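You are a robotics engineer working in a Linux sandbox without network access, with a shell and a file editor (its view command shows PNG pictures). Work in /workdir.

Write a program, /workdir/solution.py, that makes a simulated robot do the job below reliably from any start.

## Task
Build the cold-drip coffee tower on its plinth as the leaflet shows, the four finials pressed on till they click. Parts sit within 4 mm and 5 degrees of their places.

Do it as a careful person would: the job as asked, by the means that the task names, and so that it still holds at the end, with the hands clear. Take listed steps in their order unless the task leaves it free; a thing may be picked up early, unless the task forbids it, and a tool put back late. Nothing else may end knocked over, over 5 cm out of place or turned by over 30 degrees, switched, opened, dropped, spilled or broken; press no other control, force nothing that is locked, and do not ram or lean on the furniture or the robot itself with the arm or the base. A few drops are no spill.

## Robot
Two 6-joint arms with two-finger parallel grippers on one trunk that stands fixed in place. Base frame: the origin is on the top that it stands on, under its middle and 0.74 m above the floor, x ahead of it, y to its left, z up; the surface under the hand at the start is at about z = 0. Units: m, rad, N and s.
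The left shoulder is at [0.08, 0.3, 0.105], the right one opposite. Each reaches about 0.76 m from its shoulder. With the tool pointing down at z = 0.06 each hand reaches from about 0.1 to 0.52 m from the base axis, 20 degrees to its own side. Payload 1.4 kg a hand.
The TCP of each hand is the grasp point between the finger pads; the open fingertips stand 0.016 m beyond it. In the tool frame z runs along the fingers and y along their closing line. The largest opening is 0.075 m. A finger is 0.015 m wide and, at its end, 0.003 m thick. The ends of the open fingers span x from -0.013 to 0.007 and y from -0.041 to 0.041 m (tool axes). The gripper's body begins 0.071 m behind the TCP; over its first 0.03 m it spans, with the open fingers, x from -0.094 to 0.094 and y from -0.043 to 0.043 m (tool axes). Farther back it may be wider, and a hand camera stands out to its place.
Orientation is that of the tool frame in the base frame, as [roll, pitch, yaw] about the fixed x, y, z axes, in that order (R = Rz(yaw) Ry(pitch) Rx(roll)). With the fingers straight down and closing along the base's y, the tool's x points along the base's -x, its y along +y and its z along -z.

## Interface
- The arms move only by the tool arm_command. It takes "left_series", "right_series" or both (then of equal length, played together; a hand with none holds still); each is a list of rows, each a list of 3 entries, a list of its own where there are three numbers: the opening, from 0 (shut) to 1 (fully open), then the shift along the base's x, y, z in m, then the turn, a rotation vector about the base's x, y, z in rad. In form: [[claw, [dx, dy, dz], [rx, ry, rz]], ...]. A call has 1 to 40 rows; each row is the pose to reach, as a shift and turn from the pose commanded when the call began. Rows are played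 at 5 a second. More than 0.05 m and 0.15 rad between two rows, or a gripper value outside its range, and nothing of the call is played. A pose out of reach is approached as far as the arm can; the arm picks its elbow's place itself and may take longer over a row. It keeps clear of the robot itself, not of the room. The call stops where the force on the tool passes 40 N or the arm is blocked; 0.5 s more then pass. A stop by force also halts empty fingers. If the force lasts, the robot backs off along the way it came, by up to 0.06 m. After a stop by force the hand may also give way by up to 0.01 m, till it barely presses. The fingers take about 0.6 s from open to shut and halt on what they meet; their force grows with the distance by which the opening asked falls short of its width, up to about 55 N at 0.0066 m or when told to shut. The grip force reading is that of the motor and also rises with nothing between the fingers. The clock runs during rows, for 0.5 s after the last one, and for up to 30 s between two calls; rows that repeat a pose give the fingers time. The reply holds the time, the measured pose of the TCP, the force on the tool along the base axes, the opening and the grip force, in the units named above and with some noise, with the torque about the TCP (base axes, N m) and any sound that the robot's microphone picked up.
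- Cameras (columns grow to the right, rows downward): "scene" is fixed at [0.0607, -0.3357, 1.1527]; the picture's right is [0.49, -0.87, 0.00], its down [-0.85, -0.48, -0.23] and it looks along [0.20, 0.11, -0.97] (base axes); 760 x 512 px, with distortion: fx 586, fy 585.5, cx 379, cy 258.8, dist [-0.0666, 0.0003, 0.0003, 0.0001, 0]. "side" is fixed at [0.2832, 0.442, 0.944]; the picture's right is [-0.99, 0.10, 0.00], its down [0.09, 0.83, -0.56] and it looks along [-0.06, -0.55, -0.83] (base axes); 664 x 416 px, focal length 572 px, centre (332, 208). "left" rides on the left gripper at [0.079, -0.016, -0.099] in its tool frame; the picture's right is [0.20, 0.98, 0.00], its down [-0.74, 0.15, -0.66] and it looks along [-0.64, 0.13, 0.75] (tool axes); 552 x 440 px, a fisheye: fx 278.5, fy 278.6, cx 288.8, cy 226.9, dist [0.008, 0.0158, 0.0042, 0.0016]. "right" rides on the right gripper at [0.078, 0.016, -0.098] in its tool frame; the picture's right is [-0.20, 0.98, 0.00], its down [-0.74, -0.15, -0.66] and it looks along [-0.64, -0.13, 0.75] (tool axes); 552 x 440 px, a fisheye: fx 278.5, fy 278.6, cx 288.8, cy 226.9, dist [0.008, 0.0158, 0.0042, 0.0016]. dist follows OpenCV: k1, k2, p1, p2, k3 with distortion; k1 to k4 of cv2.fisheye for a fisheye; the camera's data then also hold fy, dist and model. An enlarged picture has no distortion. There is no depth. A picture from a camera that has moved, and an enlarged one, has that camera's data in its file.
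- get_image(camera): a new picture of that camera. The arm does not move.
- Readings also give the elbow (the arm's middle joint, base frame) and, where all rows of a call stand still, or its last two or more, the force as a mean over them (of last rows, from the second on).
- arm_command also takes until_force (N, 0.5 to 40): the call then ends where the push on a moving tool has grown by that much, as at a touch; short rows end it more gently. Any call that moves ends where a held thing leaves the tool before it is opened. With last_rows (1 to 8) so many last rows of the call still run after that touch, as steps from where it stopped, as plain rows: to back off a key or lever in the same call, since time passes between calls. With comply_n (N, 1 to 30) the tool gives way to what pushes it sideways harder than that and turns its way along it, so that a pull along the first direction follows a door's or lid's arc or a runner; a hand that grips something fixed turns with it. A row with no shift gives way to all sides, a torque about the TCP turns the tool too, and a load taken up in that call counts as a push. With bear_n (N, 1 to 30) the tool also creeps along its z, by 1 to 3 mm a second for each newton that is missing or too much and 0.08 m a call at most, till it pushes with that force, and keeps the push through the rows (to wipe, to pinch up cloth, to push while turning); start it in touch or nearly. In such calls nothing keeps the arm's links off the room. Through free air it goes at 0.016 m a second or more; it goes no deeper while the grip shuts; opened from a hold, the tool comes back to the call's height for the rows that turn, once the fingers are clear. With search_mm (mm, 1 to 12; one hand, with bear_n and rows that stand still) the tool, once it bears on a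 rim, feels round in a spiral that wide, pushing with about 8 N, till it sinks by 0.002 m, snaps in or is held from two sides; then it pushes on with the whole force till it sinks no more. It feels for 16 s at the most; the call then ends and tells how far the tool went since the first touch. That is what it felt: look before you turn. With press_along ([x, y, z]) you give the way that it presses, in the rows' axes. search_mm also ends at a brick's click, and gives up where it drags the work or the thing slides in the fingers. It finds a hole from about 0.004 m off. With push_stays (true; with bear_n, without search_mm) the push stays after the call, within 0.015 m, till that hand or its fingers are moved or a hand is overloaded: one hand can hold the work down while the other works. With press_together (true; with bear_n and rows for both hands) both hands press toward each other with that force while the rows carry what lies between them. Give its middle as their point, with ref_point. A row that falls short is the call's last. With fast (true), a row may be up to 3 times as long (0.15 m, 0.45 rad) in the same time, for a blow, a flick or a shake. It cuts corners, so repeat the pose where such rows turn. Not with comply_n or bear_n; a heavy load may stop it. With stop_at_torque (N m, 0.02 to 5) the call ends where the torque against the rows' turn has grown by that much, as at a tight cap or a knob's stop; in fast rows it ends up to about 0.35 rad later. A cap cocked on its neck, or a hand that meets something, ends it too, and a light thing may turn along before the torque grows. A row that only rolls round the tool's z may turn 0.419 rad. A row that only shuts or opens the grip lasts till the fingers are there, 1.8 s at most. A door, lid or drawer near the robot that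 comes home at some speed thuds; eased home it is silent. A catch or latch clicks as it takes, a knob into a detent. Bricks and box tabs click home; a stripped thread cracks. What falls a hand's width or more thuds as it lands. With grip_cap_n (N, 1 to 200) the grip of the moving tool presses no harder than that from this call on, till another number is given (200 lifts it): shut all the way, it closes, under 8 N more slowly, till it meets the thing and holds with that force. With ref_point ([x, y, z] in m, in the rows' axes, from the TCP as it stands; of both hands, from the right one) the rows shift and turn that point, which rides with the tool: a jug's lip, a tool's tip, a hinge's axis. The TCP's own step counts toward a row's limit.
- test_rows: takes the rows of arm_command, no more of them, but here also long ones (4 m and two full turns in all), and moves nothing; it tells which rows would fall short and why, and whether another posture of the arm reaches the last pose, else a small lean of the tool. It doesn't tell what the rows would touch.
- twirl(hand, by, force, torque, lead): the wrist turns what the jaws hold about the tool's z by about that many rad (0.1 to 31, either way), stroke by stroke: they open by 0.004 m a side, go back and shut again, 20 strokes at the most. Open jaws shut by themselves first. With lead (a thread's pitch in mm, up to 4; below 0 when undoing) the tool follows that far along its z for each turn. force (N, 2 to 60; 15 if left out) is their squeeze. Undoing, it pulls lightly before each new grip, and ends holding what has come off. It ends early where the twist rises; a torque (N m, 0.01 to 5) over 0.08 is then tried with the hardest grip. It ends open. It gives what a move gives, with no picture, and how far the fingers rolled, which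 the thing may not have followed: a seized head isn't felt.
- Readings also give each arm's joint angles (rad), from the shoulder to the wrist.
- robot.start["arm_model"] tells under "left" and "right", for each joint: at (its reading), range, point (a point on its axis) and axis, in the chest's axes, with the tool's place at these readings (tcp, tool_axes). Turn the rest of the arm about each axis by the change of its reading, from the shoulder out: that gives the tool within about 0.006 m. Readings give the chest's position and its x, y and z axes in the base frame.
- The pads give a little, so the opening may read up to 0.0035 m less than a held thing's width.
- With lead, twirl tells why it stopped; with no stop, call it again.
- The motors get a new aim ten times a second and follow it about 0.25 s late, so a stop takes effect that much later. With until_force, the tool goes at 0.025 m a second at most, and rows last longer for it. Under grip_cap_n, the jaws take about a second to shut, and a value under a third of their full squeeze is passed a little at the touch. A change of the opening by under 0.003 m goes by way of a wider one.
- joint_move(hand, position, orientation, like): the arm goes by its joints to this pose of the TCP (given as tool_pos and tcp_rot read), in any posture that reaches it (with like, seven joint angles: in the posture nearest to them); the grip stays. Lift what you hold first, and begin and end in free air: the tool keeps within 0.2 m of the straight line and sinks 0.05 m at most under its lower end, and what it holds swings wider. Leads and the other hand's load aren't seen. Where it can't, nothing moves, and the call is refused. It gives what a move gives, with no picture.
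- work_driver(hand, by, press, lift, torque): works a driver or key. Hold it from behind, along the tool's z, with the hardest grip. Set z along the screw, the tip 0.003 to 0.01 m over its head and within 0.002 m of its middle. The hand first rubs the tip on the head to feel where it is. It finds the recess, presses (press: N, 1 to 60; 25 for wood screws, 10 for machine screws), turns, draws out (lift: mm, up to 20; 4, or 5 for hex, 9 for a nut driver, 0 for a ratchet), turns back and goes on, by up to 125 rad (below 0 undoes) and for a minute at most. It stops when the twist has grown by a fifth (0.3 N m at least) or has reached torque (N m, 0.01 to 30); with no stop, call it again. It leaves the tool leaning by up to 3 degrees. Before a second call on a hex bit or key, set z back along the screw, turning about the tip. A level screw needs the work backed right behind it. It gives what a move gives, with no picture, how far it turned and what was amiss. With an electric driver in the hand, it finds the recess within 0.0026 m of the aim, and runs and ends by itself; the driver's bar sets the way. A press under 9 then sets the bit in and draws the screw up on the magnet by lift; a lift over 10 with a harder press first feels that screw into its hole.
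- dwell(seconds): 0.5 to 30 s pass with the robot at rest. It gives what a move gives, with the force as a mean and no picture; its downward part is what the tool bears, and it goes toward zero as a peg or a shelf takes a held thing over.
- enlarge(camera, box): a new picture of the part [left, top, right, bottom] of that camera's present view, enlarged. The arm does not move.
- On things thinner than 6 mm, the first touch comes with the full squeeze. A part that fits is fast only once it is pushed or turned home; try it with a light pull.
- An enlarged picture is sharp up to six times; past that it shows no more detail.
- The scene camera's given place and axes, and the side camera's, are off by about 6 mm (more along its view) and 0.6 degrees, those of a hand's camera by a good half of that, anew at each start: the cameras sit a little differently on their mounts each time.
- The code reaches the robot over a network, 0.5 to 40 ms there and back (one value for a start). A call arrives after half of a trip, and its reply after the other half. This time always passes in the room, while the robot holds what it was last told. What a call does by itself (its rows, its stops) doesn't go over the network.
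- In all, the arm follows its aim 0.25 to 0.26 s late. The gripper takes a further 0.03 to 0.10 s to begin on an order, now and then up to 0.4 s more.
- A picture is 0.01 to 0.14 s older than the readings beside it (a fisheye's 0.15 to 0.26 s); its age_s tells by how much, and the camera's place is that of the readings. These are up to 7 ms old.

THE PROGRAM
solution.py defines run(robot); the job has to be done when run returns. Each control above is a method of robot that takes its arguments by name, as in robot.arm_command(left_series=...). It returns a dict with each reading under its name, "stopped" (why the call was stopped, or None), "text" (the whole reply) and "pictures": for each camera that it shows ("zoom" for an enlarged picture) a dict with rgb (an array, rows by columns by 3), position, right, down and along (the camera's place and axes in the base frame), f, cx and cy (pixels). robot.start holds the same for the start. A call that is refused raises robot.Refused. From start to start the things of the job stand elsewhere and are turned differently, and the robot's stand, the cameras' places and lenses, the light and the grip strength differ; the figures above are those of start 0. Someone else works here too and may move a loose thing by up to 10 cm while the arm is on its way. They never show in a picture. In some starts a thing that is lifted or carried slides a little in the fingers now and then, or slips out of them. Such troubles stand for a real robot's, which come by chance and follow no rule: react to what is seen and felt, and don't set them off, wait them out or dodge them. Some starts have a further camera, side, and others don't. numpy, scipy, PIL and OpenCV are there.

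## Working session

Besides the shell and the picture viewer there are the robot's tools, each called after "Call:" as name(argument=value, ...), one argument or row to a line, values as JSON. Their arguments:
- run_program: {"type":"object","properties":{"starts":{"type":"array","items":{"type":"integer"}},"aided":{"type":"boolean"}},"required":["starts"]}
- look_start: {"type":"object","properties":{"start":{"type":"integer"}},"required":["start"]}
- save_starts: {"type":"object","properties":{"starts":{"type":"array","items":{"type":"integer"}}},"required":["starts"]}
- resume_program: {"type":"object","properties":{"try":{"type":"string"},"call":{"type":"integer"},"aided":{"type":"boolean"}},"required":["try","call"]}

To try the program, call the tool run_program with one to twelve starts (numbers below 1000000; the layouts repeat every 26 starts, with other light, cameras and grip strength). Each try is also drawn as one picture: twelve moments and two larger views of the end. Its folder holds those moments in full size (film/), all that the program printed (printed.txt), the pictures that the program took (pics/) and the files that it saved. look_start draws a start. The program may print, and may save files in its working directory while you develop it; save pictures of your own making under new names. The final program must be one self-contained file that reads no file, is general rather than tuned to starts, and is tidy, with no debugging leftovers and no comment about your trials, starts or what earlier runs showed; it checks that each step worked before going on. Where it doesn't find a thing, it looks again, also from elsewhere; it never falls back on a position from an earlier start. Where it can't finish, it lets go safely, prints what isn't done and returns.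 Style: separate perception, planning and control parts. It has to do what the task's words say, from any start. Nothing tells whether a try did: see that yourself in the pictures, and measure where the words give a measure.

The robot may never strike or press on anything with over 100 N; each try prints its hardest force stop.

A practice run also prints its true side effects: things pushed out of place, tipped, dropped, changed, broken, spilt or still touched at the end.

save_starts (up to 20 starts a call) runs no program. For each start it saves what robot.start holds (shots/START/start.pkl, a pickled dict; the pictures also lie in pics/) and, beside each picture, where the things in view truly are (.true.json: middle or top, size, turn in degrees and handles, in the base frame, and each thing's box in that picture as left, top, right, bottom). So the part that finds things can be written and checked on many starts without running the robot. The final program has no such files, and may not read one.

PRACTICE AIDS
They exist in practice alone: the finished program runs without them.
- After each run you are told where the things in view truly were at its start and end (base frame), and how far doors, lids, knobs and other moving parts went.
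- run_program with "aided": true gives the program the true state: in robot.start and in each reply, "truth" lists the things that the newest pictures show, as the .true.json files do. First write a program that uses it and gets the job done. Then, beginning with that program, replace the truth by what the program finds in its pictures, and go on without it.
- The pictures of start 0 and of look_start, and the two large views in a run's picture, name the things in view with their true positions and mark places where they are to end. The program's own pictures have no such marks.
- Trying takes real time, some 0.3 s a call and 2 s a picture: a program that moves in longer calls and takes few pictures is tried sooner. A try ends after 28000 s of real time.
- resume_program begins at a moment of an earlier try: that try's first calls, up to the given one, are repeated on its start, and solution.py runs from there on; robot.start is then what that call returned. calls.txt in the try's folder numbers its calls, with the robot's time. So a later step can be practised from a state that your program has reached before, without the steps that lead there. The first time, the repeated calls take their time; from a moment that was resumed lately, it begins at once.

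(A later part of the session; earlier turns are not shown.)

Call:
run_program(
  starts=[184,159,163,166,167,168,169,170,171,172,173,174],
)

```text
start 184: the program ran to its end; ended at 1229 s after 1036 calls; force stops 0; side effects: none; picture: runs/024_start184/film.png
truly, at the start (base frame, m): wooden leg middle [0.343, 0.058, 0.062], turned -72.0 degrees; brass post middle [0.395, 0.074, 0.058], turned -72.0 degrees; wooden leg middle [0.359, 0.008, 0.062], turned -72.0 degrees; brass post middle [0.411, 0.025, 0.058], turned -72.0 degrees; wooden leg middle [0.375, -0.041, 0.062], turned -72.0 degrees; brass post middle [0.426, -0.025, 0.058], turned -72.0 degrees; wooden leg middle [0.391, -0.091, 0.062], turned -72.0 degrees; brass post middle [0.442, -0.074, 0.058], turned -72.0 degrees; tower shelf middle [0.049, -0.164, 0.005], turned 0.0 degrees; tower shelf middle [0.134, 0.001, 0.005], turned -25.0 degrees; carafe middle [0.271, -0.618, 0.031], turned -177.0 degrees; narrow coffee cylinder middle [0.166, -0.607, 0.033], turned -97.0 degrees; wide water flask middle [0.144, -0.454, 0.036], turned 4.0 degrees; drip filter middle [0.443, -0.282, 0.03], turned 18.0 degrees; valve needle middle [0.432, -0.132, 0.057], turned -72.0 degrees; flask lid middle [0.218, -0.731, 0.012], turned -141.0 degrees
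truly, at the end (base frame, m): wooden leg middle [0.245, -0.258, 0.072], turned -131.0 degrees; brass post middle [0.246, -0.258, 0.163], turned -110.0 degrees; wooden leg middle [0.281, -0.258, 0.072], turned -100.0 degrees; brass post middle [0.281, -0.259, 0.163], turned -110.0 degrees; wooden leg middle [0.245, -0.362, 0.072], turned -90.0 degrees; brass post middle [0.246, -0.362, 0.163], turned -129.0 degrees; wooden leg middle [0.281, -0.362, 0.072], turned -126.0 degrees; brass post middle [0.281, -0.362, 0.163], turned -130.0 degrees; tower shelf middle [0.264, -0.31, 0.197], turned -90.0 degrees; tower shelf middle [0.263, -0.31, 0.109], turned -90.0 degrees; carafe middle [0.263, -0.311, 0.051], turned -177.0 degrees; narrow coffee cylinder middle [0.263, -0.31, 0.131], turned -27.0 degrees; wide water flask middle [0.264, -0.31, 0.222], turned 14.0 degrees; drip filter middle [0.263, -0.312, 0.147], turned 38.0 degrees; valve needle middle [0.264, -0.31, 0.239], turned -87.0 degrees; flask lid middle [0.265, -0.31, 0.264], turned -70.0 degrees
The tower is built.

start 159: the program ran to its end; ended at 1152 s after 981 calls; force stops 0; side effects: none; picture: runs/024_start159/film.png
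truly, at the start (base frame, m): wooden leg middle [0.245, 0.446, 0.062], turned -101.0 degrees; brass post middle [0.298, 0.435, 0.058], turned -101.0 degrees; wooden leg middle [0.236, 0.395, 0.062], turned -101.0 degrees; brass post middle [0.289, 0.384, 0.058], turned -101.0 degrees; wooden leg middle [0.226, 0.344, 0.062], turned -101.0 degrees; brass post middle [0.279, 0.333, 0.058], turned -101.0 degrees; wooden leg middle [0.216, 0.293, 0.062], turned -101.0 degrees; brass post middle [0.269, 0.282, 0.058], turned -101.0 degrees; tower shelf middle [0.4, 0.386, 0.005], turned 100.0 degrees; tower shelf middle [0.112, 0.452, 0.005], turned 99.0 degrees; carafe middle [0.097, 0.043, 0.031], turned 104.0 degrees; narrow coffee cylinder middle [0.385, -0.017, 0.033], turned -168.0 degrees; wide water flask middle [0.118, -0.056, 0.036], turned 127.0 degrees; drip filter middle [0.173, -0.174, 0.03], turned 143.0 degrees; valve needle middle [0.232, 0.236, 0.057], turned -101.0 degrees; flask lid middle [0.333, -0.166, 0.012], turned 27.0 degrees
truly, at the end (base frame, m): wooden leg middle [0.231, 0.038, 0.072], turned 139.0 degrees; brass post middle [0.231, 0.141, 0.163], turned -170.0 degrees; wooden leg middle [0.195, 0.038, 0.072], turned -150.0 degrees; brass post middle [0.195, 0.038, 0.163], turned -130.0 degrees; wooden leg middle [0.231, 0.142, 0.072], turned 170.0 degrees; brass post middle [0.195, 0.142, 0.163], turned -160.0 degrees; wooden leg middle [0.195, 0.142, 0.072], turned -130.0 degrees; brass post middle [0.231, 0.038, 0.163], turned 180.0 degrees; tower shelf middle [0.212, 0.09, 0.109], turned -90.0 degrees; tower shelf middle [0.213, 0.089, 0.197], turned -90.0 degrees; carafe middle [0.214, 0.09, 0.051], turned -156.0 degrees;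 narrow coffee cylinder middle [0.212, 0.09, 0.131], turned -178.0 degrees; wide water flask middle [0.212, 0.089, 0.222], turned 147.0 degrees; drip filter middle [0.212, 0.092, 0.147], turned -157.0 degrees; valve needle middle [0.212, 0.089, 0.239], turned -170.0 degrees; flask lid middle [0.212, 0.089, 0.264], turned 8.0 degrees
The tower is built.

start 163: the program ran to its end; ended at 1248 s after 1056 calls; force stops 0; side effects: none; picture: runs/024_start163/film.png
truly, at the start (base frame, m): wooden leg middle [0.322, 0.149, 0.062], turned -97.0 degrees; brass post middle [0.376, 0.142, 0.058], turned -97.0 degrees; wooden leg middle [0.315, 0.097, 0.062], turned -97.0 degrees; brass post middle [0.369, 0.091, 0.058], turned -97.0 degrees; wooden leg middle [0.309, 0.046, 0.062], turned -97.0 degrees; brass post middle [0.362, 0.039, 0.058], turned -97.0 degrees; wooden leg middle [0.302, -0.006, 0.062], turned -97.0 degrees; brass post middle [0.356, -0.013, 0.058], turned -97.0 degrees; tower shelf middle [0.054, -0.113, 0.005], turned -21.0 degrees; tower shelf middle [0.132, 0.092, 0.005], turned -35.0 degrees; carafe middle [0.532, -0.517, 0.031], turned -27.0 degrees; narrow coffee cylinder middle [0.403, -0.602, 0.033], turned -98.0 degrees; wide water flask middle [0.334, -0.702, 0.036], turned 143.0 degrees; drip filter middle [0.426, -0.342, 0.03], turned 140.0 degrees; valve needle middle [0.322, -0.061, 0.057], turned -97.0 degrees; flask lid middle [0.207, -0.387, 0.012], turned 70.0 degrees
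truly, at the end (base frame, m): wooden leg middle [0.245, -0.158, 0.072], turned -140.0 degrees; brass post middle [0.246, -0.158, 0.163], turned -120.0 degrees; wooden leg middle [0.281, -0.158, 0.072], turned -119.0 degrees; brass post middle [0.282, -0.158, 0.163], turned -120.0 degrees; wooden leg middle [0.281, -0.262, 0.072], turned -170.0 degrees; brass post middle [0.245, -0.262, 0.163], turned -140.0 degrees; wooden leg middle [0.245, -0.262, 0.072], turned -150.0 degrees; brass post middle [0.281, -0.261, 0.163], turned -129.0 degrees; tower shelf middle [0.263, -0.21, 0.197], turned -91.0 degrees; tower shelf middle [0.263, -0.21, 0.109], turned -90.0 degrees; carafe middle [0.263, -0.21, 0.051], turned 63.0 degrees; narrow coffee cylinder middle [0.263, -0.211, 0.131], turned -39.0 degrees; wide water flask middle [0.264, -0.21, 0.222], turned -117.0 degrees; drip filter middle [0.264, -0.21, 0.147], turned 159.0 degrees; valve needle middle [0.264, -0.211, 0.239], turned -112.0 degrees; flask lid middle [0.264, -0.21, 0.264], turned 59.0 degrees
The tower is built.

start 166: the program ran to its end; ended at 1112 s after 966 calls; force stops 0; side effects: none; picture: runs/024_start166/film.png
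truly, at the start (base frame, m): wooden leg middle [0.362, 0.396, 0.062], turned -76.0 degrees; brass post middle [0.414, 0.409, 0.058], turned -76.0 degrees; wooden leg middle [0.374, 0.346, 0.062], turned -76.0 degrees; brass post middle [0.427, 0.359, 0.058], turned -76.0 degrees; wooden leg middle [0.387, 0.295, 0.062], turned -76.0 degrees; brass post middle [0.439, 0.308, 0.058], turned -76.0 degrees; wooden leg middle [0.4, 0.245, 0.062], turned -76.0 degrees; brass post middle [0.452, 0.258, 0.058], turned -76.0 degrees; tower shelf middle [0.415, 0.089, 0.005], turned -141.0 degrees; tower shelf middle [0.236, 0.21, 0.005], turned -157.0 degrees; carafe middle [0.446, -0.287, 0.031], turned -139.0 degrees; narrow coffee cylinder middle [0.156, 0.025, 0.033], turned 40.0 degrees; wide water flask middle [0.271, -0.427, 0.036], turned 133.0 degrees; drip filter middle [0.402, -0.106, 0.03], turned -175.0 degrees; valve needle middle [0.439, 0.201, 0.057], turned -76.0 degrees; flask lid middle [0.011, -0.157, 0.012], turned 93.0 degrees
truly, at the end (base frame, m): wooden leg middle [0.281, -0.012, 0.072], turned -150.0 degrees; brass post middle [0.281, -0.012, 0.163], turned -139.0 degrees; wooden leg middle [0.245, -0.012, 0.072], turned -89.0 degrees; brass post middle [0.245, 0.092, 0.163], turned -110.0 degrees; wooden leg middle [0.281, 0.092, 0.072], turned -119.0 degrees; brass post middle [0.245, -0.012, 0.163], turned -110.0 degrees; wooden leg middle [0.245, 0.092, 0.072], turned -70.0 degrees; brass post middle [0.281, 0.092, 0.163], turned -110.0 degrees; tower shelf middle [0.263, 0.04, 0.197], turned 90.0 degrees; tower shelf middle [0.263, 0.041, 0.109], turned 90.0 degrees; carafe middle [0.263, 0.039, 0.051], turned -80.0 degrees; narrow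 coffee cylinder middle [0.264, 0.041, 0.131], turned 80.0 degrees; wide water flask middle [0.264, 0.04, 0.222], turned -128.0 degrees; drip filter middle [0.265, 0.041, 0.147], turned -145.0 degrees; valve needle middle [0.264, 0.039, 0.239], turned -110.0 degrees; flask lid middle [0.264, 0.039, 0.264], turned 172.0 degrees
The tower is built.

start 167: the program ran to its end; ended at 1103 s after 973 calls; force stops 0; side effects: none; picture: runs/024_start167/film.png
truly, at the start (base frame, m): wooden leg middle [0.402, 0.192, 0.062], turned -109.0 degrees; brass post middle [0.453, 0.174, 0.058], turned -109.0 degrees; wooden leg middle [0.385, 0.143, 0.062], turned -109.0 degrees; brass post middle [0.436, 0.125, 0.058], turned -109.0 degrees; wooden leg middle [0.368, 0.094, 0.062], turned -109.0 degrees; brass post middle [0.419, 0.076, 0.058], turned -109.0 degrees; wooden leg middle [0.351, 0.045, 0.062], turned -109.0 degrees; brass post middle [0.402, 0.027, 0.058], turned -109.0 degrees; tower shelf middle [0.401, -0.168, 0.005], turned 74.0 degrees; tower shelf middle [0.075, -0.128, 0.005], turned -89.0 degrees; carafe middle [0.164, -0.304, 0.031], turned 101.0 degrees; narrow coffee cylinder middle [0.373, -0.498, 0.033], turned 115.0 degrees; wide water flask middle [0.354, -0.663, 0.036], turned 27.0 degrees; drip filter middle [0.309, -0.391, 0.03], turned 111.0 degrees; valve needle middle [0.359, -0.013, 0.057], turned -109.0 degrees; flask lid middle [0.148, -0.518, 0.012], turned -115.0 degrees
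truly, at the end (base frame, m): wooden leg middle [0.281, -0.158, 0.072], turned -150.0 degrees; brass post middle [0.246, -0.158, 0.163], turned -122.0 degrees; wooden leg middle [0.245, -0.158, 0.072], turned -131.0 degrees; brass post middle [0.281, -0.159, 0.163], turned -130.0 degrees; wooden leg middle [0.245, -0.262, 0.072], turned -170.0 degrees; brass post middle [0.245, -0.262, 0.163], turned -151.0 degrees; wooden leg middle [0.281, -0.262, 0.072], turned 179.0 degrees; brass post middle [0.282, -0.261, 0.163], turned -142.0 degrees; tower shelf middle [0.263, -0.21, 0.109], turned 89.0 degrees; tower shelf middle [0.263, -0.21, 0.197], turned 90.0 degrees; carafe middle [0.263, -0.21, 0.051], turned -129.0 degrees; narrow coffee cylinder middle [0.263, -0.21, 0.131], turned 164.0 degrees; wide water flask middle [0.264, -0.21, 0.222], turned 118.0 degrees; drip filter middle [0.263, -0.212, 0.147], turned 161.0 degrees; valve needle middle [0.264, -0.209, 0.239], turned -110.0 degrees; flask lid middle [0.264, -0.21, 0.264], turned -3.0 degrees
The tower is built.

start 168: the program ran to its end; ended at 1141 s after 957 calls; force stops 0; side effects: none; picture: runs/024_start168/film.png
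truly, at the start (base frame, m): wooden leg middle [0.304, -0.005, 0.062], turned -91.0 degrees; brass post middle [0.358, -0.005, 0.058], turned -91.0 degrees; wooden leg middle [0.304, -0.057, 0.062], turned -91.0 degrees; brass post middle [0.358, -0.057, 0.058], turned -91.0 degrees; wooden leg middle [0.303, -0.109, 0.062], turned -91.0 degrees; brass post middle [0.357, -0.109, 0.058], turned -91.0 degrees; wooden leg middle [0.302, -0.161, 0.062], turned -91.0 degrees; brass post middle [0.356, -0.161, 0.058], turned -91.0 degrees; tower shelf middle [0.142, -0.107, 0.005], turned -76.0 degrees; tower shelf middle [0.572, -0.124, 0.005], turned -136.0 degrees; carafe middle [0.154, -0.322, 0.031], turned 1.0 degrees; narrow coffee cylinder middle [0.445, -0.507, 0.033], turned 27.0 degrees; wide water flask middle [0.301, -0.553, 0.036], turned 70.0 degrees; drip filter middle [0.364, -0.715, 0.03], turned 137.0 degrees; valve needle middle [0.329, -0.213, 0.057], turned -91.0 degrees; flask lid middle [0.13, -0.739, 0.012], turned 10.0 degrees
truly, at the end (base frame, m): wooden leg middle [0.281, -0.462, 0.072], turned 169.0 degrees; brass post middle [0.245, -0.358, 0.163], turned -161.0 degrees; wooden leg middle [0.245, -0.462, 0.072], turned -161.0 degrees; brass post middle [0.282, -0.358, 0.163], turned -151.0 degrees; wooden leg middle [0.281, -0.358, 0.072], turned 179.0 degrees; brass post middle [0.245, -0.462, 0.163], turned -141.0 degrees; wooden leg middle [0.245, -0.358, 0.072], turned -100.0 degrees; brass post middle [0.281, -0.462, 0.163], turned -160.0 degrees; tower shelf middle [0.263, -0.409, 0.109], turned 90.0 degrees; tower shelf middle [0.263, -0.41, 0.197], turned -90.0 degrees; carafe middle [0.263, -0.41, 0.051], turned 101.0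 degrees; narrow coffee cylinder middle [0.264, -0.409, 0.131], turned 26.0 degrees; wide water flask middle [0.263, -0.41, 0.222], turned 30.0 degrees; drip filter middle [0.262, -0.408, 0.147], turned 157.0 degrees; valve needle middle [0.263, -0.41, 0.239], turned -140.0 degrees; flask lid middle [0.263, -0.41, 0.264], turned 60.0 degrees
The tower is built.

start 169: the program ran to its end; ended at 1111 s after 971 calls; force stops 0; side effects: none; picture: runs/024_start169/film.png
truly, at the start (base frame, m): wooden leg middle [0.271, 0.26, 0.062], turned -82.0 degrees; brass post middle [0.324, 0.267, 0.058], turned -82.0 degrees; wooden leg middle [0.278, 0.209, 0.062], turned -82.0 degrees; brass post middle [0.331, 0.216, 0.058], turned -82.0 degrees; wooden leg middle [0.285, 0.157, 0.062], turned -82.0 degrees; brass post middle [0.338, 0.164, 0.058], turned -82.0 degrees; wooden leg middle [0.291, 0.106, 0.062], turned -82.0 degrees; brass post middle [0.345, 0.113, 0.058], turned -82.0 degrees; tower shelf middle [0.119, 0.124, 0.005], turned -59.0 degrees; tower shelf middle [0.482, 0.32, 0.005], turned 75.0 degrees; carafe middle [0.078, -0.1, 0.031], turned 131.0 degrees; narrow coffee cylinder middle [0.312, -0.479, 0.033], turned 155.0 degrees; wide water flask middle [0.28, -0.255, 0.036], turned 130.0 degrees; drip filter middle [0.398, -0.246, 0.03], turned -92.0 degrees; valve needle middle [0.325, 0.058, 0.057], turned -82.0 degrees; flask lid middle [0.217, -0.446, 0.012], turned 102.0 degrees
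truly, at the end (base frame, m): wooden leg middle [0.245, -0.058, 0.072], turned -89.0 degrees; brass post middle [0.281, -0.058, 0.163], turned -140.0 degrees; wooden leg middle [0.281, -0.058, 0.072], turned -91.0 degrees; brass post middle [0.245, -0.058, 0.163], turned -100.0 degrees; wooden leg middle [0.245, -0.162, 0.072], turned -131.0 degrees; brass post middle [0.245, -0.161, 0.163], turned -110.0 degrees; brass post middle [0.281, -0.161, 0.163], turned -110.0 degrees; tower shelf middle [0.263, -0.109, 0.197], turned -90.0 degrees; tower shelf middle [0.263, -0.11, 0.109], turned -90.0 degrees; carafe middle [0.262, -0.11, 0.051], turned 71.0 degrees; narrow coffee cylinder middle [0.262, -0.11, 0.131], turned -134.0 degrees; wide water flask middle [0.262, -0.109, 0.222], turned 111.0 degrees; drip filter middle [0.262, -0.11, 0.147], turned -63.0 degrees; valve needle middle [0.262, -0.109, 0.239], turned -101.0 degrees; flask lid middle [0.262, -0.108, 0.264], turned -162.0 degrees; finial middle [0.245, -0.161, 0.214], turned -50.0 degrees
The tower is built.

start 170: the program ran to its end; ended at 1953 s after 1643 calls; force stops 2, the hardest at 43 N; side effects: none; picture: runs/024_start170/film.png
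truly, at the start (base frame, m): wooden leg middle [0.364, 0.054, 0.062], turned -81.0 degrees; brass post middle [0.418, 0.062, 0.058], turned -81.0 degrees; wooden leg middle [0.373, 0.002, 0.062], turned -81.0 degrees; brass post middle [0.426, 0.011, 0.058], turned -81.0 degrees; wooden leg middle [0.381, -0.049, 0.062], turned -81.0 degrees; brass post middle [0.434, -0.04, 0.058], turned -81.0 degrees; wooden leg middle [0.389, -0.1, 0.062], turned -81.0 degrees; brass post middle [0.443, -0.092, 0.058], turned -81.0 degrees; tower shelf middle [0.208, -0.131, 0.005], turned -64.0 degrees; tower shelf middle [0.125, 0.074, 0.005], turned -104.0 degrees; carafe middle [0.403, -0.553, 0.031], turned 54.0 degrees; narrow coffee cylinder middle [0.306, -0.752, 0.033], turned 122.0 degrees; wide water flask middle [0.307, -0.444, 0.036], turned -96.0 degrees; drip filter middle [0.357, -0.321, 0.03], turned -172.0 degrees; valve needle middle [0.425, -0.147, 0.057], turned -81.0 degrees; flask lid middle [0.122, -0.461, 0.012], turned -151.0 degrees
truly, at the end (base frame, m): wooden leg middle [0.245, -0.258, 0.072], turned -141.0 degrees; brass post middle [0.245, -0.257, 0.163], turned -120.0 degrees; wooden leg middle [0.281, -0.258, 0.072], turned -99.0 degrees; brass post middle [0.281, -0.258, 0.163], turned -109.0 degrees; wooden leg middle [0.245, -0.362, 0.072], turned -160.0 degrees; brass post middle [0.245, -0.361, 0.163], turned -140.0 degrees; wooden leg middle [0.281, -0.362, 0.072], turned -129.0 degrees; brass post middle [0.281, -0.362, 0.163], turned -130.0 degrees; tower shelf middle [0.263, -0.31, 0.109], turned -90.0 degrees; tower shelf middle [0.263, -0.309, 0.197], turned 90.0 degrees; carafe middle [0.262, -0.31, 0.051], turned 97.0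 degrees; narrow coffee cylinder middle [0.262, -0.31, 0.131], turned -177.0 degrees; wide water flask middle [0.306, -0.497, 0.035], turned 14.0 degrees; drip filter middle [0.262, -0.31, 0.148], turned -91.0 degrees; valve needle middle [0.424, -0.147, 0.057], turned -80.0 degrees; flask lid middle [0.122, -0.461, 0.012], turned -151.0 degrees
The job was broken off: no water flask was found
Not done: water flask, valve needle, lid

start 171: the program ran to its end; ended at 1059 s after 937 calls; force stops 0; side effects: none; picture: runs/024_start171/film.png
truly, at the start (base frame, m): wooden leg middle [0.368, -0.109, 0.062], turned -87.0 degrees; brass post middle [0.422, -0.106, 0.058], turned -87.0 degrees; wooden leg middle [0.371, -0.161, 0.062], turned -87.0 degrees; brass post middle [0.424, -0.158, 0.058], turned -87.0 degrees; wooden leg middle [0.373, -0.213, 0.062], turned -87.0 degrees; brass post middle [0.427, -0.21, 0.058], turned -87.0 degrees; wooden leg middle [0.376, -0.265, 0.062], turned -87.0 degrees; brass post middle [0.43, -0.262, 0.058], turned -87.0 degrees; tower shelf middle [0.249, -0.254, 0.005], turned -162.0 degrees; tower shelf middle [0.16, -0.086, 0.005], turned -5.0 degrees; carafe middle [0.135, -0.792, 0.031], turned -63.0 degrees; narrow coffee cylinder middle [0.37, -0.534, 0.033], turned -103.0 degrees; wide water flask middle [0.056, -0.517, 0.036], turned -141.0 degrees; drip filter middle [0.505, -0.772, 0.03], turned 137.0 degrees; valve needle middle [0.406, -0.316, 0.057], turned -87.0 degrees; flask lid middle [0.31, -0.854, 0.012], turned -79.0 degrees
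truly, at the end (base frame, m): wooden leg middle [0.281, -0.462, 0.072], turned 180.0 degrees; brass post middle [0.245, -0.358, 0.163], turned -130.0 degrees; wooden leg middle [0.245, -0.462, 0.072], turned -110.0 degrees; brass post middle [0.282, -0.358, 0.163], turned -120.0 degrees; wooden leg middle [0.245, -0.358, 0.072], turned -100.0 degrees; brass post middle [0.245, -0.462, 0.163], turned -121.0 degrees; wooden leg middle [0.281, -0.358, 0.072], turned -110.0 degrees; brass post middle [0.281, -0.462, 0.163], turned -130.0 degrees; tower shelf middle [0.264, -0.41, 0.197], turned -90.0 degrees; tower shelf middle [0.263, -0.41, 0.109], turned -90.0 degrees; carafe middle [0.264, -0.41, 0.051], turned -43.0 degrees; narrow coffee cylinder middle [0.264, -0.41, 0.131], turned -73.0 degrees; wide water flask middle [0.264, -0.41, 0.222], turned -62.0 degrees; drip filter middle [0.265, -0.41, 0.147], turned 157.0 degrees; valve needle middle [0.264, -0.41, 0.239], turned -100.0 degrees; flask lid middle [0.264, -0.411, 0.264], turned -40.0 degrees
The tower is built.

start 172: the program ran to its end; ended at 1103 s after 986 calls; force stops 0; side effects: none; picture: runs/024_start172/film.png
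truly, at the start (base frame, m): wooden leg middle [0.32, 0.232, 0.062], turned -68.0 degrees; brass post middle [0.37, 0.252, 0.058], turned -68.0 degrees; wooden leg middle [0.339, 0.183, 0.062], turned -68.0 degrees; brass post middle [0.389, 0.203, 0.058], turned -68.0 degrees; wooden leg middle [0.359, 0.135, 0.062], turned -68.0 degrees; brass post middle [0.409, 0.155, 0.058], turned -68.0 degrees; wooden leg middle [0.378, 0.087, 0.062], turned -68.0 degrees; brass post middle [0.428, 0.107, 0.058], turned -68.0 degrees; tower shelf middle [0.456, -0.091, 0.005], turned 94.0 degrees; tower shelf middle [0.149, 0.132, 0.005], turned -119.0 degrees; carafe middle [0.377, -0.262, 0.031], turned -175.0 degrees; narrow coffee cylinder middle [0.369, -0.154, 0.033], turned 145.0 degrees; wide water flask middle [0.261, -0.511, 0.036], turned -143.0 degrees; drip filter middle [0.4, -0.357, 0.03], turned -8.0 degrees; valve needle middle [0.422, 0.048, 0.057], turned -68.0 degrees; flask lid middle [0.164, -0.338, 0.012], turned 110.0 degrees
truly, at the end (base frame, m): wooden leg middle [0.245, -0.058, 0.072], turned -60.0 degrees; brass post middle [0.281, -0.058, 0.163], turned -120.0 degrees; wooden leg middle [0.281, -0.058, 0.072], turned -90.0 degrees; brass post middle [0.245, -0.059, 0.163], turned -90.0 degrees; wooden leg middle [0.245, -0.162, 0.072], turned -100.0 degrees; brass post middle [0.245, -0.161, 0.163], turned -81.0 degrees; wooden leg middle [0.281, -0.162, 0.072], turned -80.0 degrees; brass post middle [0.281, -0.161, 0.163], turned -101.0 degrees; tower shelf middle [0.263, -0.11, 0.109], turned 90.0 degrees; tower shelf middle [0.263, -0.11, 0.197], turned -90.0 degrees; carafe middle [0.262, -0.11, 0.051], turned -147.0 degrees;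 narrow coffee cylinder middle [0.262, -0.11, 0.131], turned 145.0 degrees; wide water flask middle [0.262, -0.11, 0.222], turned -52.0 degrees; drip filter middle [0.262, -0.111, 0.147], turned 43.0 degrees; valve needle middle [0.262, -0.11, 0.239], turned -90.0 degrees; flask lid middle [0.263, -0.109, 0.264], turned -114.0 degrees
The tower is built.

start 173: the program ran to its end; ended at 1164 s after 960 calls; force stops 0; side effects: none; picture: runs/024_start173/film.png
truly, at the start (base frame, m): wooden leg middle [0.382, -0.015, 0.062], turned -91.0 degrees; brass post middle [0.436, -0.016, 0.058], turned -91.0 degrees; wooden leg middle [0.38, -0.067, 0.062], turned -91.0 degrees; brass post middle [0.434, -0.068, 0.058], turned -91.0 degrees; wooden leg middle [0.379, -0.119, 0.062], turned -91.0 degrees; brass post middle [0.433, -0.12, 0.058], turned -91.0 degrees; wooden leg middle [0.378, -0.171, 0.062], turned -91.0 degrees; brass post middle [0.432, -0.172, 0.058], turned -91.0 degrees; tower shelf middle [0.074, -0.133, 0.005], turned 91.0 degrees; tower shelf middle [0.261, -0.018, 0.005], turned -53.0 degrees; carafe middle [0.449, -0.321, 0.031], turned 53.0 degrees; narrow coffee cylinder middle [0.056, -0.537, 0.033], turned -51.0 degrees; wide water flask middle [0.239, -0.471, 0.036], turned 129.0 degrees; drip filter middle [0.367, -0.325, 0.03], turned -83.0 degrees; valve needle middle [0.403, -0.223, 0.057], turned -91.0 degrees; flask lid middle [0.255, -0.751, 0.012], turned -72.0 degrees
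truly, at the end (base frame, m): wooden leg middle [0.281, -0.362, 0.072], turned -171.0 degrees; brass post middle [0.246, -0.257, 0.163], turned -120.0 degrees; wooden leg middle [0.245, -0.362, 0.072], turned -150.0 degrees; brass post middle [0.281, -0.258, 0.163], turned -110.0 degrees; wooden leg middle [0.281, -0.258, 0.072], turned -129.0 degrees; brass post middle [0.246, -0.362, 0.163], turned -142.0 degrees; wooden leg middle [0.245, -0.258, 0.072], turned -100.0 degrees; brass post middle [0.281, -0.361, 0.163], turned -129.0 degrees; tower shelf middle [0.264, -0.309, 0.197], turned -90.0 degrees; tower shelf middle [0.263, -0.31, 0.109], turned -90.0 degrees; carafe middle [0.264, -0.31, 0.051], turned -7.0 degrees; narrow coffee cylinder middle [0.263, -0.309, 0.131], turned 40.0 degrees; wide water flask middle [0.264, -0.309, 0.222], turned 179.0 degrees; drip filter middle [0.264, -0.308, 0.147], turned -22.0 degrees; valve needle middle [0.264, -0.308, 0.239], turned -70.0 degrees; flask lid middle [0.265, -0.309, 0.264], turned -2.0 degrees
The tower is built.

start 174: the program ran to its end; ended at 1365 s after 1101 calls; force stops 0; side effects: none; picture: runs/024_start174/film.png
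truly, at the start (base frame, m): wooden leg middle [0.326, 0.412, 0.062], turned -109.0 degrees; brass post middle [0.378, 0.395, 0.058], turned -109.0 degrees; wooden leg middle [0.31, 0.363, 0.062], turned -109.0 degrees; brass post middle [0.361, 0.346, 0.058], turned -109.0 degrees; wooden leg middle [0.293, 0.314, 0.062], turned -109.0 degrees; brass post middle [0.345, 0.297, 0.058], turned -109.0 degrees; wooden leg middle [0.277, 0.264, 0.062], turned -109.0 degrees; brass post middle [0.328, 0.247, 0.058], turned -109.0 degrees; tower shelf middle [0.188, 0.23, 0.005], turned -90.0 degrees; tower shelf middle [0.021, 0.138, 0.005], turned 71.0 degrees; carafe middle [0.1, 0.005, 0.031], turned 48.0 degrees; narrow coffee cylinder middle [0.249, -0.111, 0.033], turned 14.0 degrees; wide water flask middle [0.452, -0.302, 0.036], turned -154.0 degrees; drip filter middle [0.229, -0.245, 0.03], turned -64.0 degrees; valve needle middle [0.286, 0.207, 0.057], turned -109.0 degrees; flask lid middle [0.221, -0.395, 0.012], turned -95.0 degrees
truly, at the end (base frame, m): wooden leg middle [0.231, -0.012, 0.072], turned 150.0 degrees; brass post middle [0.195, 0.092, 0.163], turned -160.0 degrees; wooden leg middle [0.231, 0.092, 0.072], turned 149.0 degrees; brass post middle [0.231, 0.092, 0.163], turned -169.0 degrees; wooden leg middle [0.195, 0.092, 0.072], turned -110.0 degrees; brass post middle [0.196, -0.012, 0.163], turned -140.0 degrees; wooden leg middle [0.195, -0.012, 0.072], turned -110.0 degrees; brass post middle [0.231, -0.012, 0.163], turned -150.0 degrees; tower shelf middle [0.213, 0.041, 0.109], turned -90.0 degrees; tower shelf middle [0.213, 0.04, 0.197], turned 90.0 degrees; carafe middle [0.213, 0.039, 0.051], turned 160.0 degrees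; narrow coffee cylinder middle [0.212, 0.041, 0.131], turned -8.0 degrees; wide water flask middle [0.452, -0.302, 0.036], turned -154.0 degrees; drip filter middle [0.214, 0.042, 0.148], turned 29.0 degrees; valve needle middle [0.285, 0.206, 0.057], turned -108.0 degrees; flask lid middle [0.221, -0.395, 0.012], turned -95.0 degrees
The job was broken off: there is no way to take a finial to its seat
Not done: finial, water flask, valve needle, lid
```

```bash
cd /workdir; cp solution.py final_v24.py; for d in runs/024_*; do echo $d $(stat -c %y $d/calls.txt | cut -c12-19) $(ls $d/pics | wc -l) $(stat -c %y $d/pics/$(ls $d/pics | tail -1) | cut -c12-19); done; grep -v -E "enlarge$|arm_command$|test_rows$|get_image$" runs/024_start170/calls.txt | head -20; grep -n get_image runs/024_start170/calls.txt | awk '{printf "%s ",$1}' | cut -c1-600;  echo; grep -n get_image runs/024_start174/calls.txt | awk '{printf "%s ",$1}' | cut -c1-600
```

```text
runs/024_start159 00:00:00 850 00:00:00
runs/024_start163 00:00:00 922 00:00:00
runs/024_start166 00:00:00 844 00:00:00
runs/024_start167 00:00:00 854 00:00:00
runs/024_start168 00:00:00 842 00:00:00
runs/024_start169 00:00:00 840 00:00:00
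runs/024_start170 00:00:00 1790 00:00:00
runs/024_start171 00:00:00 830 00:00:00
runs/024_start172 00:00:00 856 00:00:00
runs/024_start173 00:00:00 850 00:00:00
runs/024_start174 00:00:00 904 00:00:00
runs/024_start184 00:00:00 922 00:00:00
2 3.8 s joint_move
4 7.4 s joint_move
807 913.2 s joint_move
813 926.6 s joint_move
1017 1209.4 s joint_move
1024 1216.9 s joint_move
1147 1361.9 s joint_move
9:9 28:28 30:30 39:39 88:88 97:97 110:110 128:128 138:138 179:179 184:184 193:193 220:220 233:233 265:265 278:278 311:311 357:357 400:400 405:405 440:440 445:445 454:454 483:483 488:488 525:525 530:530 539:539 571:571 618:618 641:641 663:663 702:702 741:741 782:782 804:804 816:816 839:839 859:859 883:883 903:903 937:937 957:957 982:982 995:995 1047:1047 1061:1061 1075:1075 1089:1089 1103:1103 1151:1151 1165:1165 1235:1235 1258:1258 1278:1278 1302:1302 1322:1322 1356:1356 1376:1376 1401:1401 1415:1415 1431:1431 1445:1445 1459:1459 1473:1473 1487:1487 1501:1501 1515:1515 1560:1560 1574:1574 

9:9 27:27 29:29 31:31 40:40 88:88 97:97 143:143 184:184 230:230 275:275 280:280 287:287 316:316 337:337 350:350 404:404 477:477 486:486 487:487 490:490 502:502 513:513 548:548 553:553 592:592 597:597 642:642 647:647 691:691 718:718 731:731 769:769 782:782 815:815 828:828 843:843 845:845 848:848 850:850 855:855 865:865 907:907 930:930 954:954 996:996 1017:1017 1029:1029 1075:1075 1078:1078 1091:1091 1095:1095 
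```

View /workdir/runs/024_start170/film.png

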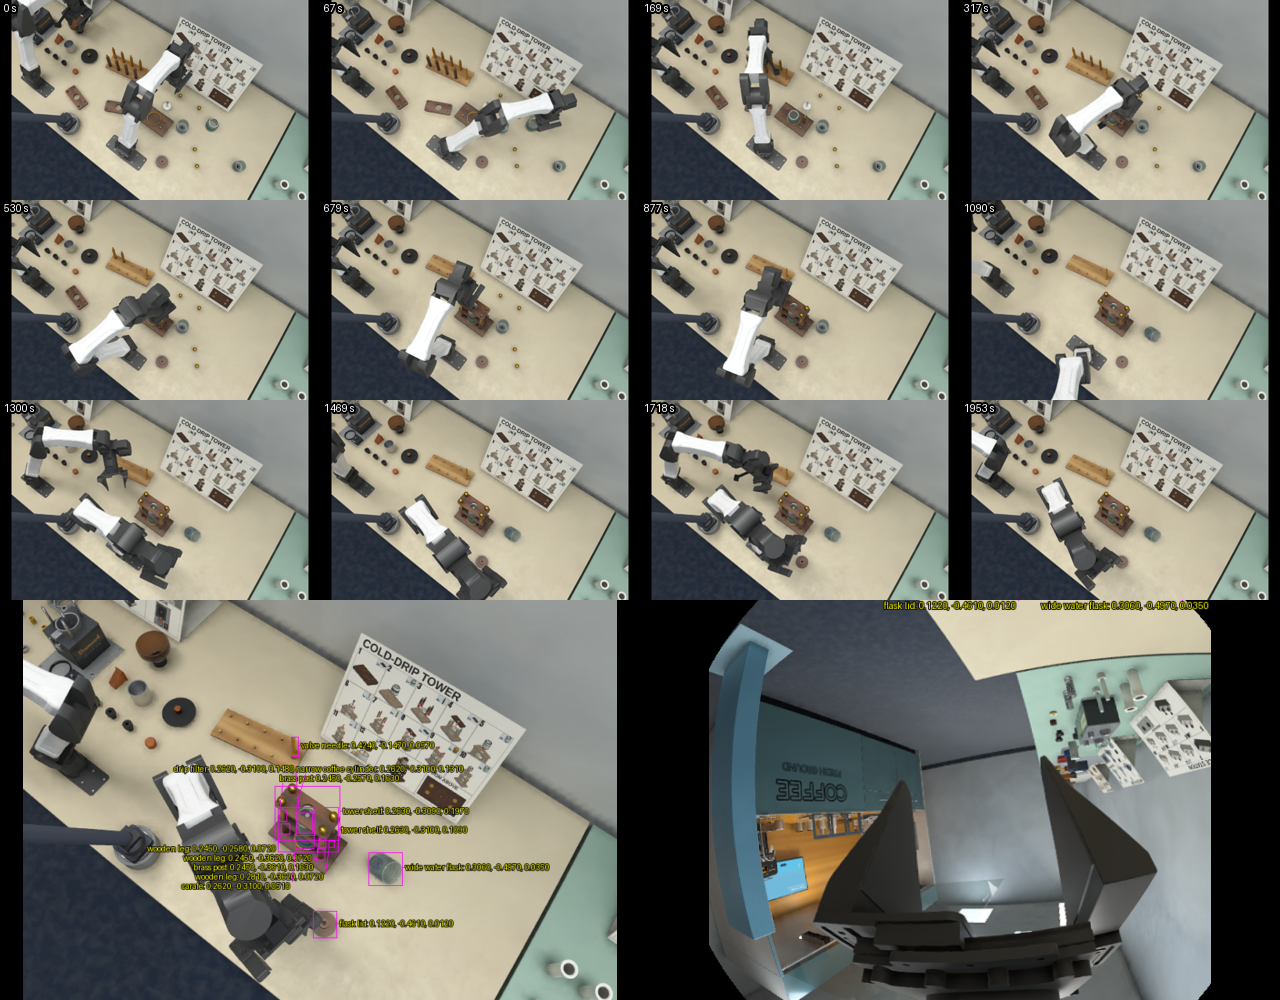

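View /workdir/runs/024_start174/film.png

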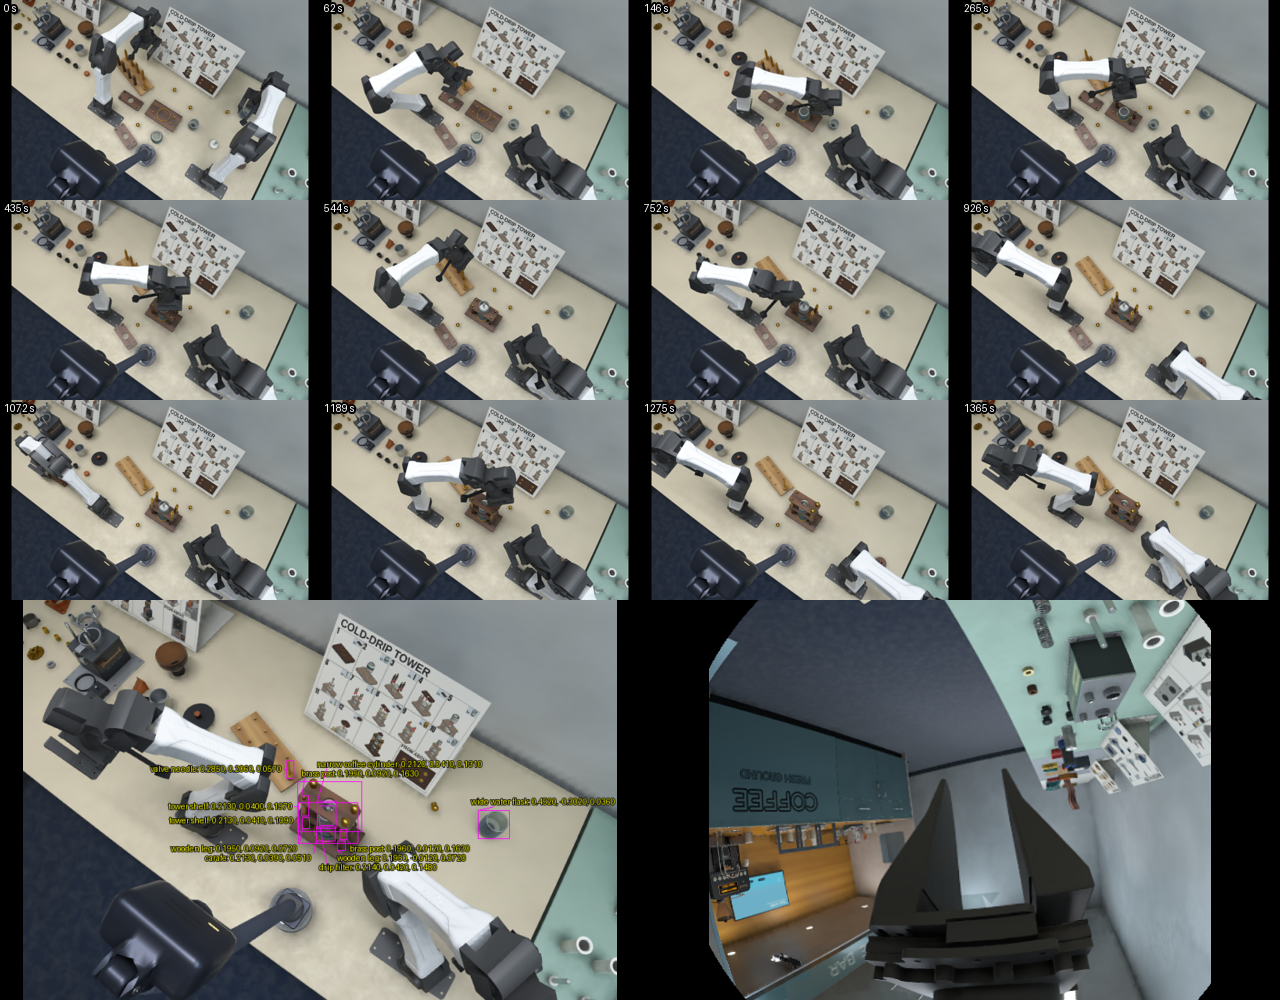

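```bash
cd /workdir && ls runs/024_start174/pics | tail -40 | grep png | tr '\n' ' '; cat > m40.py <<'E'
import cv2,glob,sys,numpy as np,os
def mont(d,lo,hi,out,cols=6,w=266,h=190):
    fs=[f for f in sorted(glob.glob(d+'/pics/*.png'),key=lambda f:int(os.path.basename(f).split('_')[0]))][lo:hi]
    ims=[]
    for f in fs:
        im=cv2.resize(cv2.imread(f),(w,h));cv2.putText(im,os.path.basename(f)[:-4],(3,14),0,.45,(0,0,255),1);ims.append(im)
    while len(ims)%cols: ims.append(ims[0]*0)
    cv2.imwrite(out,np.vstack([np.hstack(ims[i:i+cols]) for i in range(0,len(ims),cols)]))
def idx(d,call):
    return sum(1 for l in open(d+'/calls.txt') if l.split()[0].isdigit() and int(l.split()[0])<call and l.split()[-1] in ('enlarge','get_image'))
d='runs/024_start174';mont(d,-30,None,'v/a.png')
d='runs/024_start170';i=idx(d,782);mont(d,i+3,i+39,'v/b.png')
E
python m40.py; sed -n '783,817p' runs/024_start170/calls.txt | awk '{printf "%s:%s:%s ",$1,$2,substr($4,1,4)}'; echo; sed -n '1029,1101p' runs/024_start174/calls.txt | awk '{printf "%s:%s:%s ",$1,$2,substr($4,1,3)}'
```

```text
945_zoom.png 946_zoom.png 947_zoom.png 951_zoom.png 952_zoom.png 953_zoom.png 954_scene.png 959_zoom.png 961_zoom.png 963_zoom.png 967_zoom.png 969_zoom.png 973_zoom.png 974_zoom.png 976_zoom.png 977_left.png 978_zoom.png 979_zoom.png 998_zoom.png 999_zoom.png 783:877.1:test 784:877.2:test 785:880.3:test 786:886.6:arm_ 787:886.7:enla 788:888.8:arm_ 789:888.9:enla 790:891.5:arm_ 791:891.6:enla 792:892.9:arm_ 793:895.0:arm_ 794:896.8:arm_ 795:896.9:enla 796:901.0:arm_ 797:901.0:enla 798:902.6:test 799:904.6:test 800:906.9:arm_ 801:908.2:arm_ 802:909.5:arm_ 803:910.9:arm_ 804:910.9:get_ 805:911.1:test 806:912.4:arm_ 807:913.2:join 808:913.3:test 809:918.6:arm_ 810:920.8:arm_ 811:920.9:test 812:925.8:arm_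 813:926.6:join 814:926.6:test 815:929.4:arm_ 816:929.4:get_ 817:929.7:enla 
1029:1275.2:get 1030:1275.4:enl 1031:1275.6:enl 1032:1275.7:enl 1033:1275.8:enl 1034:1276.9:enl 1035:1279.3:enl 1036:1280.5:enl 1037:1281.5:enl 1038:1282.4:enl 1039:1283.5:enl 1040:1284.3:enl 1041:1284.5:enl 1042:1284.7:enl 1043:1284.8:enl 1044:1285.0:enl 1045:1285.2:enl 1046:1286.0:tes 1047:1291.5:arm 1048:1293.0:arm 1049:1293.1:enl 1050:1293.4:enl 1051:1293.8:tes 1052:1299.5:arm 1053:1299.5:enl 1054:1299.8:tes 1055:1302.3:arm 1056:1302.3:enl 1057:1303.6:tes 1058:1303.6:tes 1059:1305.4:tes 1060:1311.2:arm 1061:1311.2:enl 1062:1312.8:arm 1063:1312.8:enl 1064:1314.7:arm 1065:1314.7:enl 1066:1315.8:arm 1067:1317.5:arm 1068:1317.5:enl 1069:1320.5:arm 1070:1320.5:enl 1071:1321.1:tes 1072:1321.7:tes 1073:1327.4:arm 1074:1327.4:enl 1075:1327.7:get 1076:1330.0:arm 1077:1330.0:enl 1078:1330.5:get 1079:1330.7:enl 1080:1330.9:enl 1081:1332.3:arm 1082:1334.4:arm 1083:1336.8:arm 1084:1338.3:arm 1085:1339.2:arm 1086:1341.2:arm 1087:1343.1:arm 1088:1344.0:arm 1089:1345.3:arm 1090:1347.3:arm 1091:1347.3:get 1092:1347.5:enl 1093:1348.0:enl 1094:1348.4:enl 1095:1348.6:get 1096:1350.1:tes 1097:1355.4:arm 1098:1357.0:arm 1099:1357.0:tes 1100:1363.1:arm 1101:1365.3:arm 
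```

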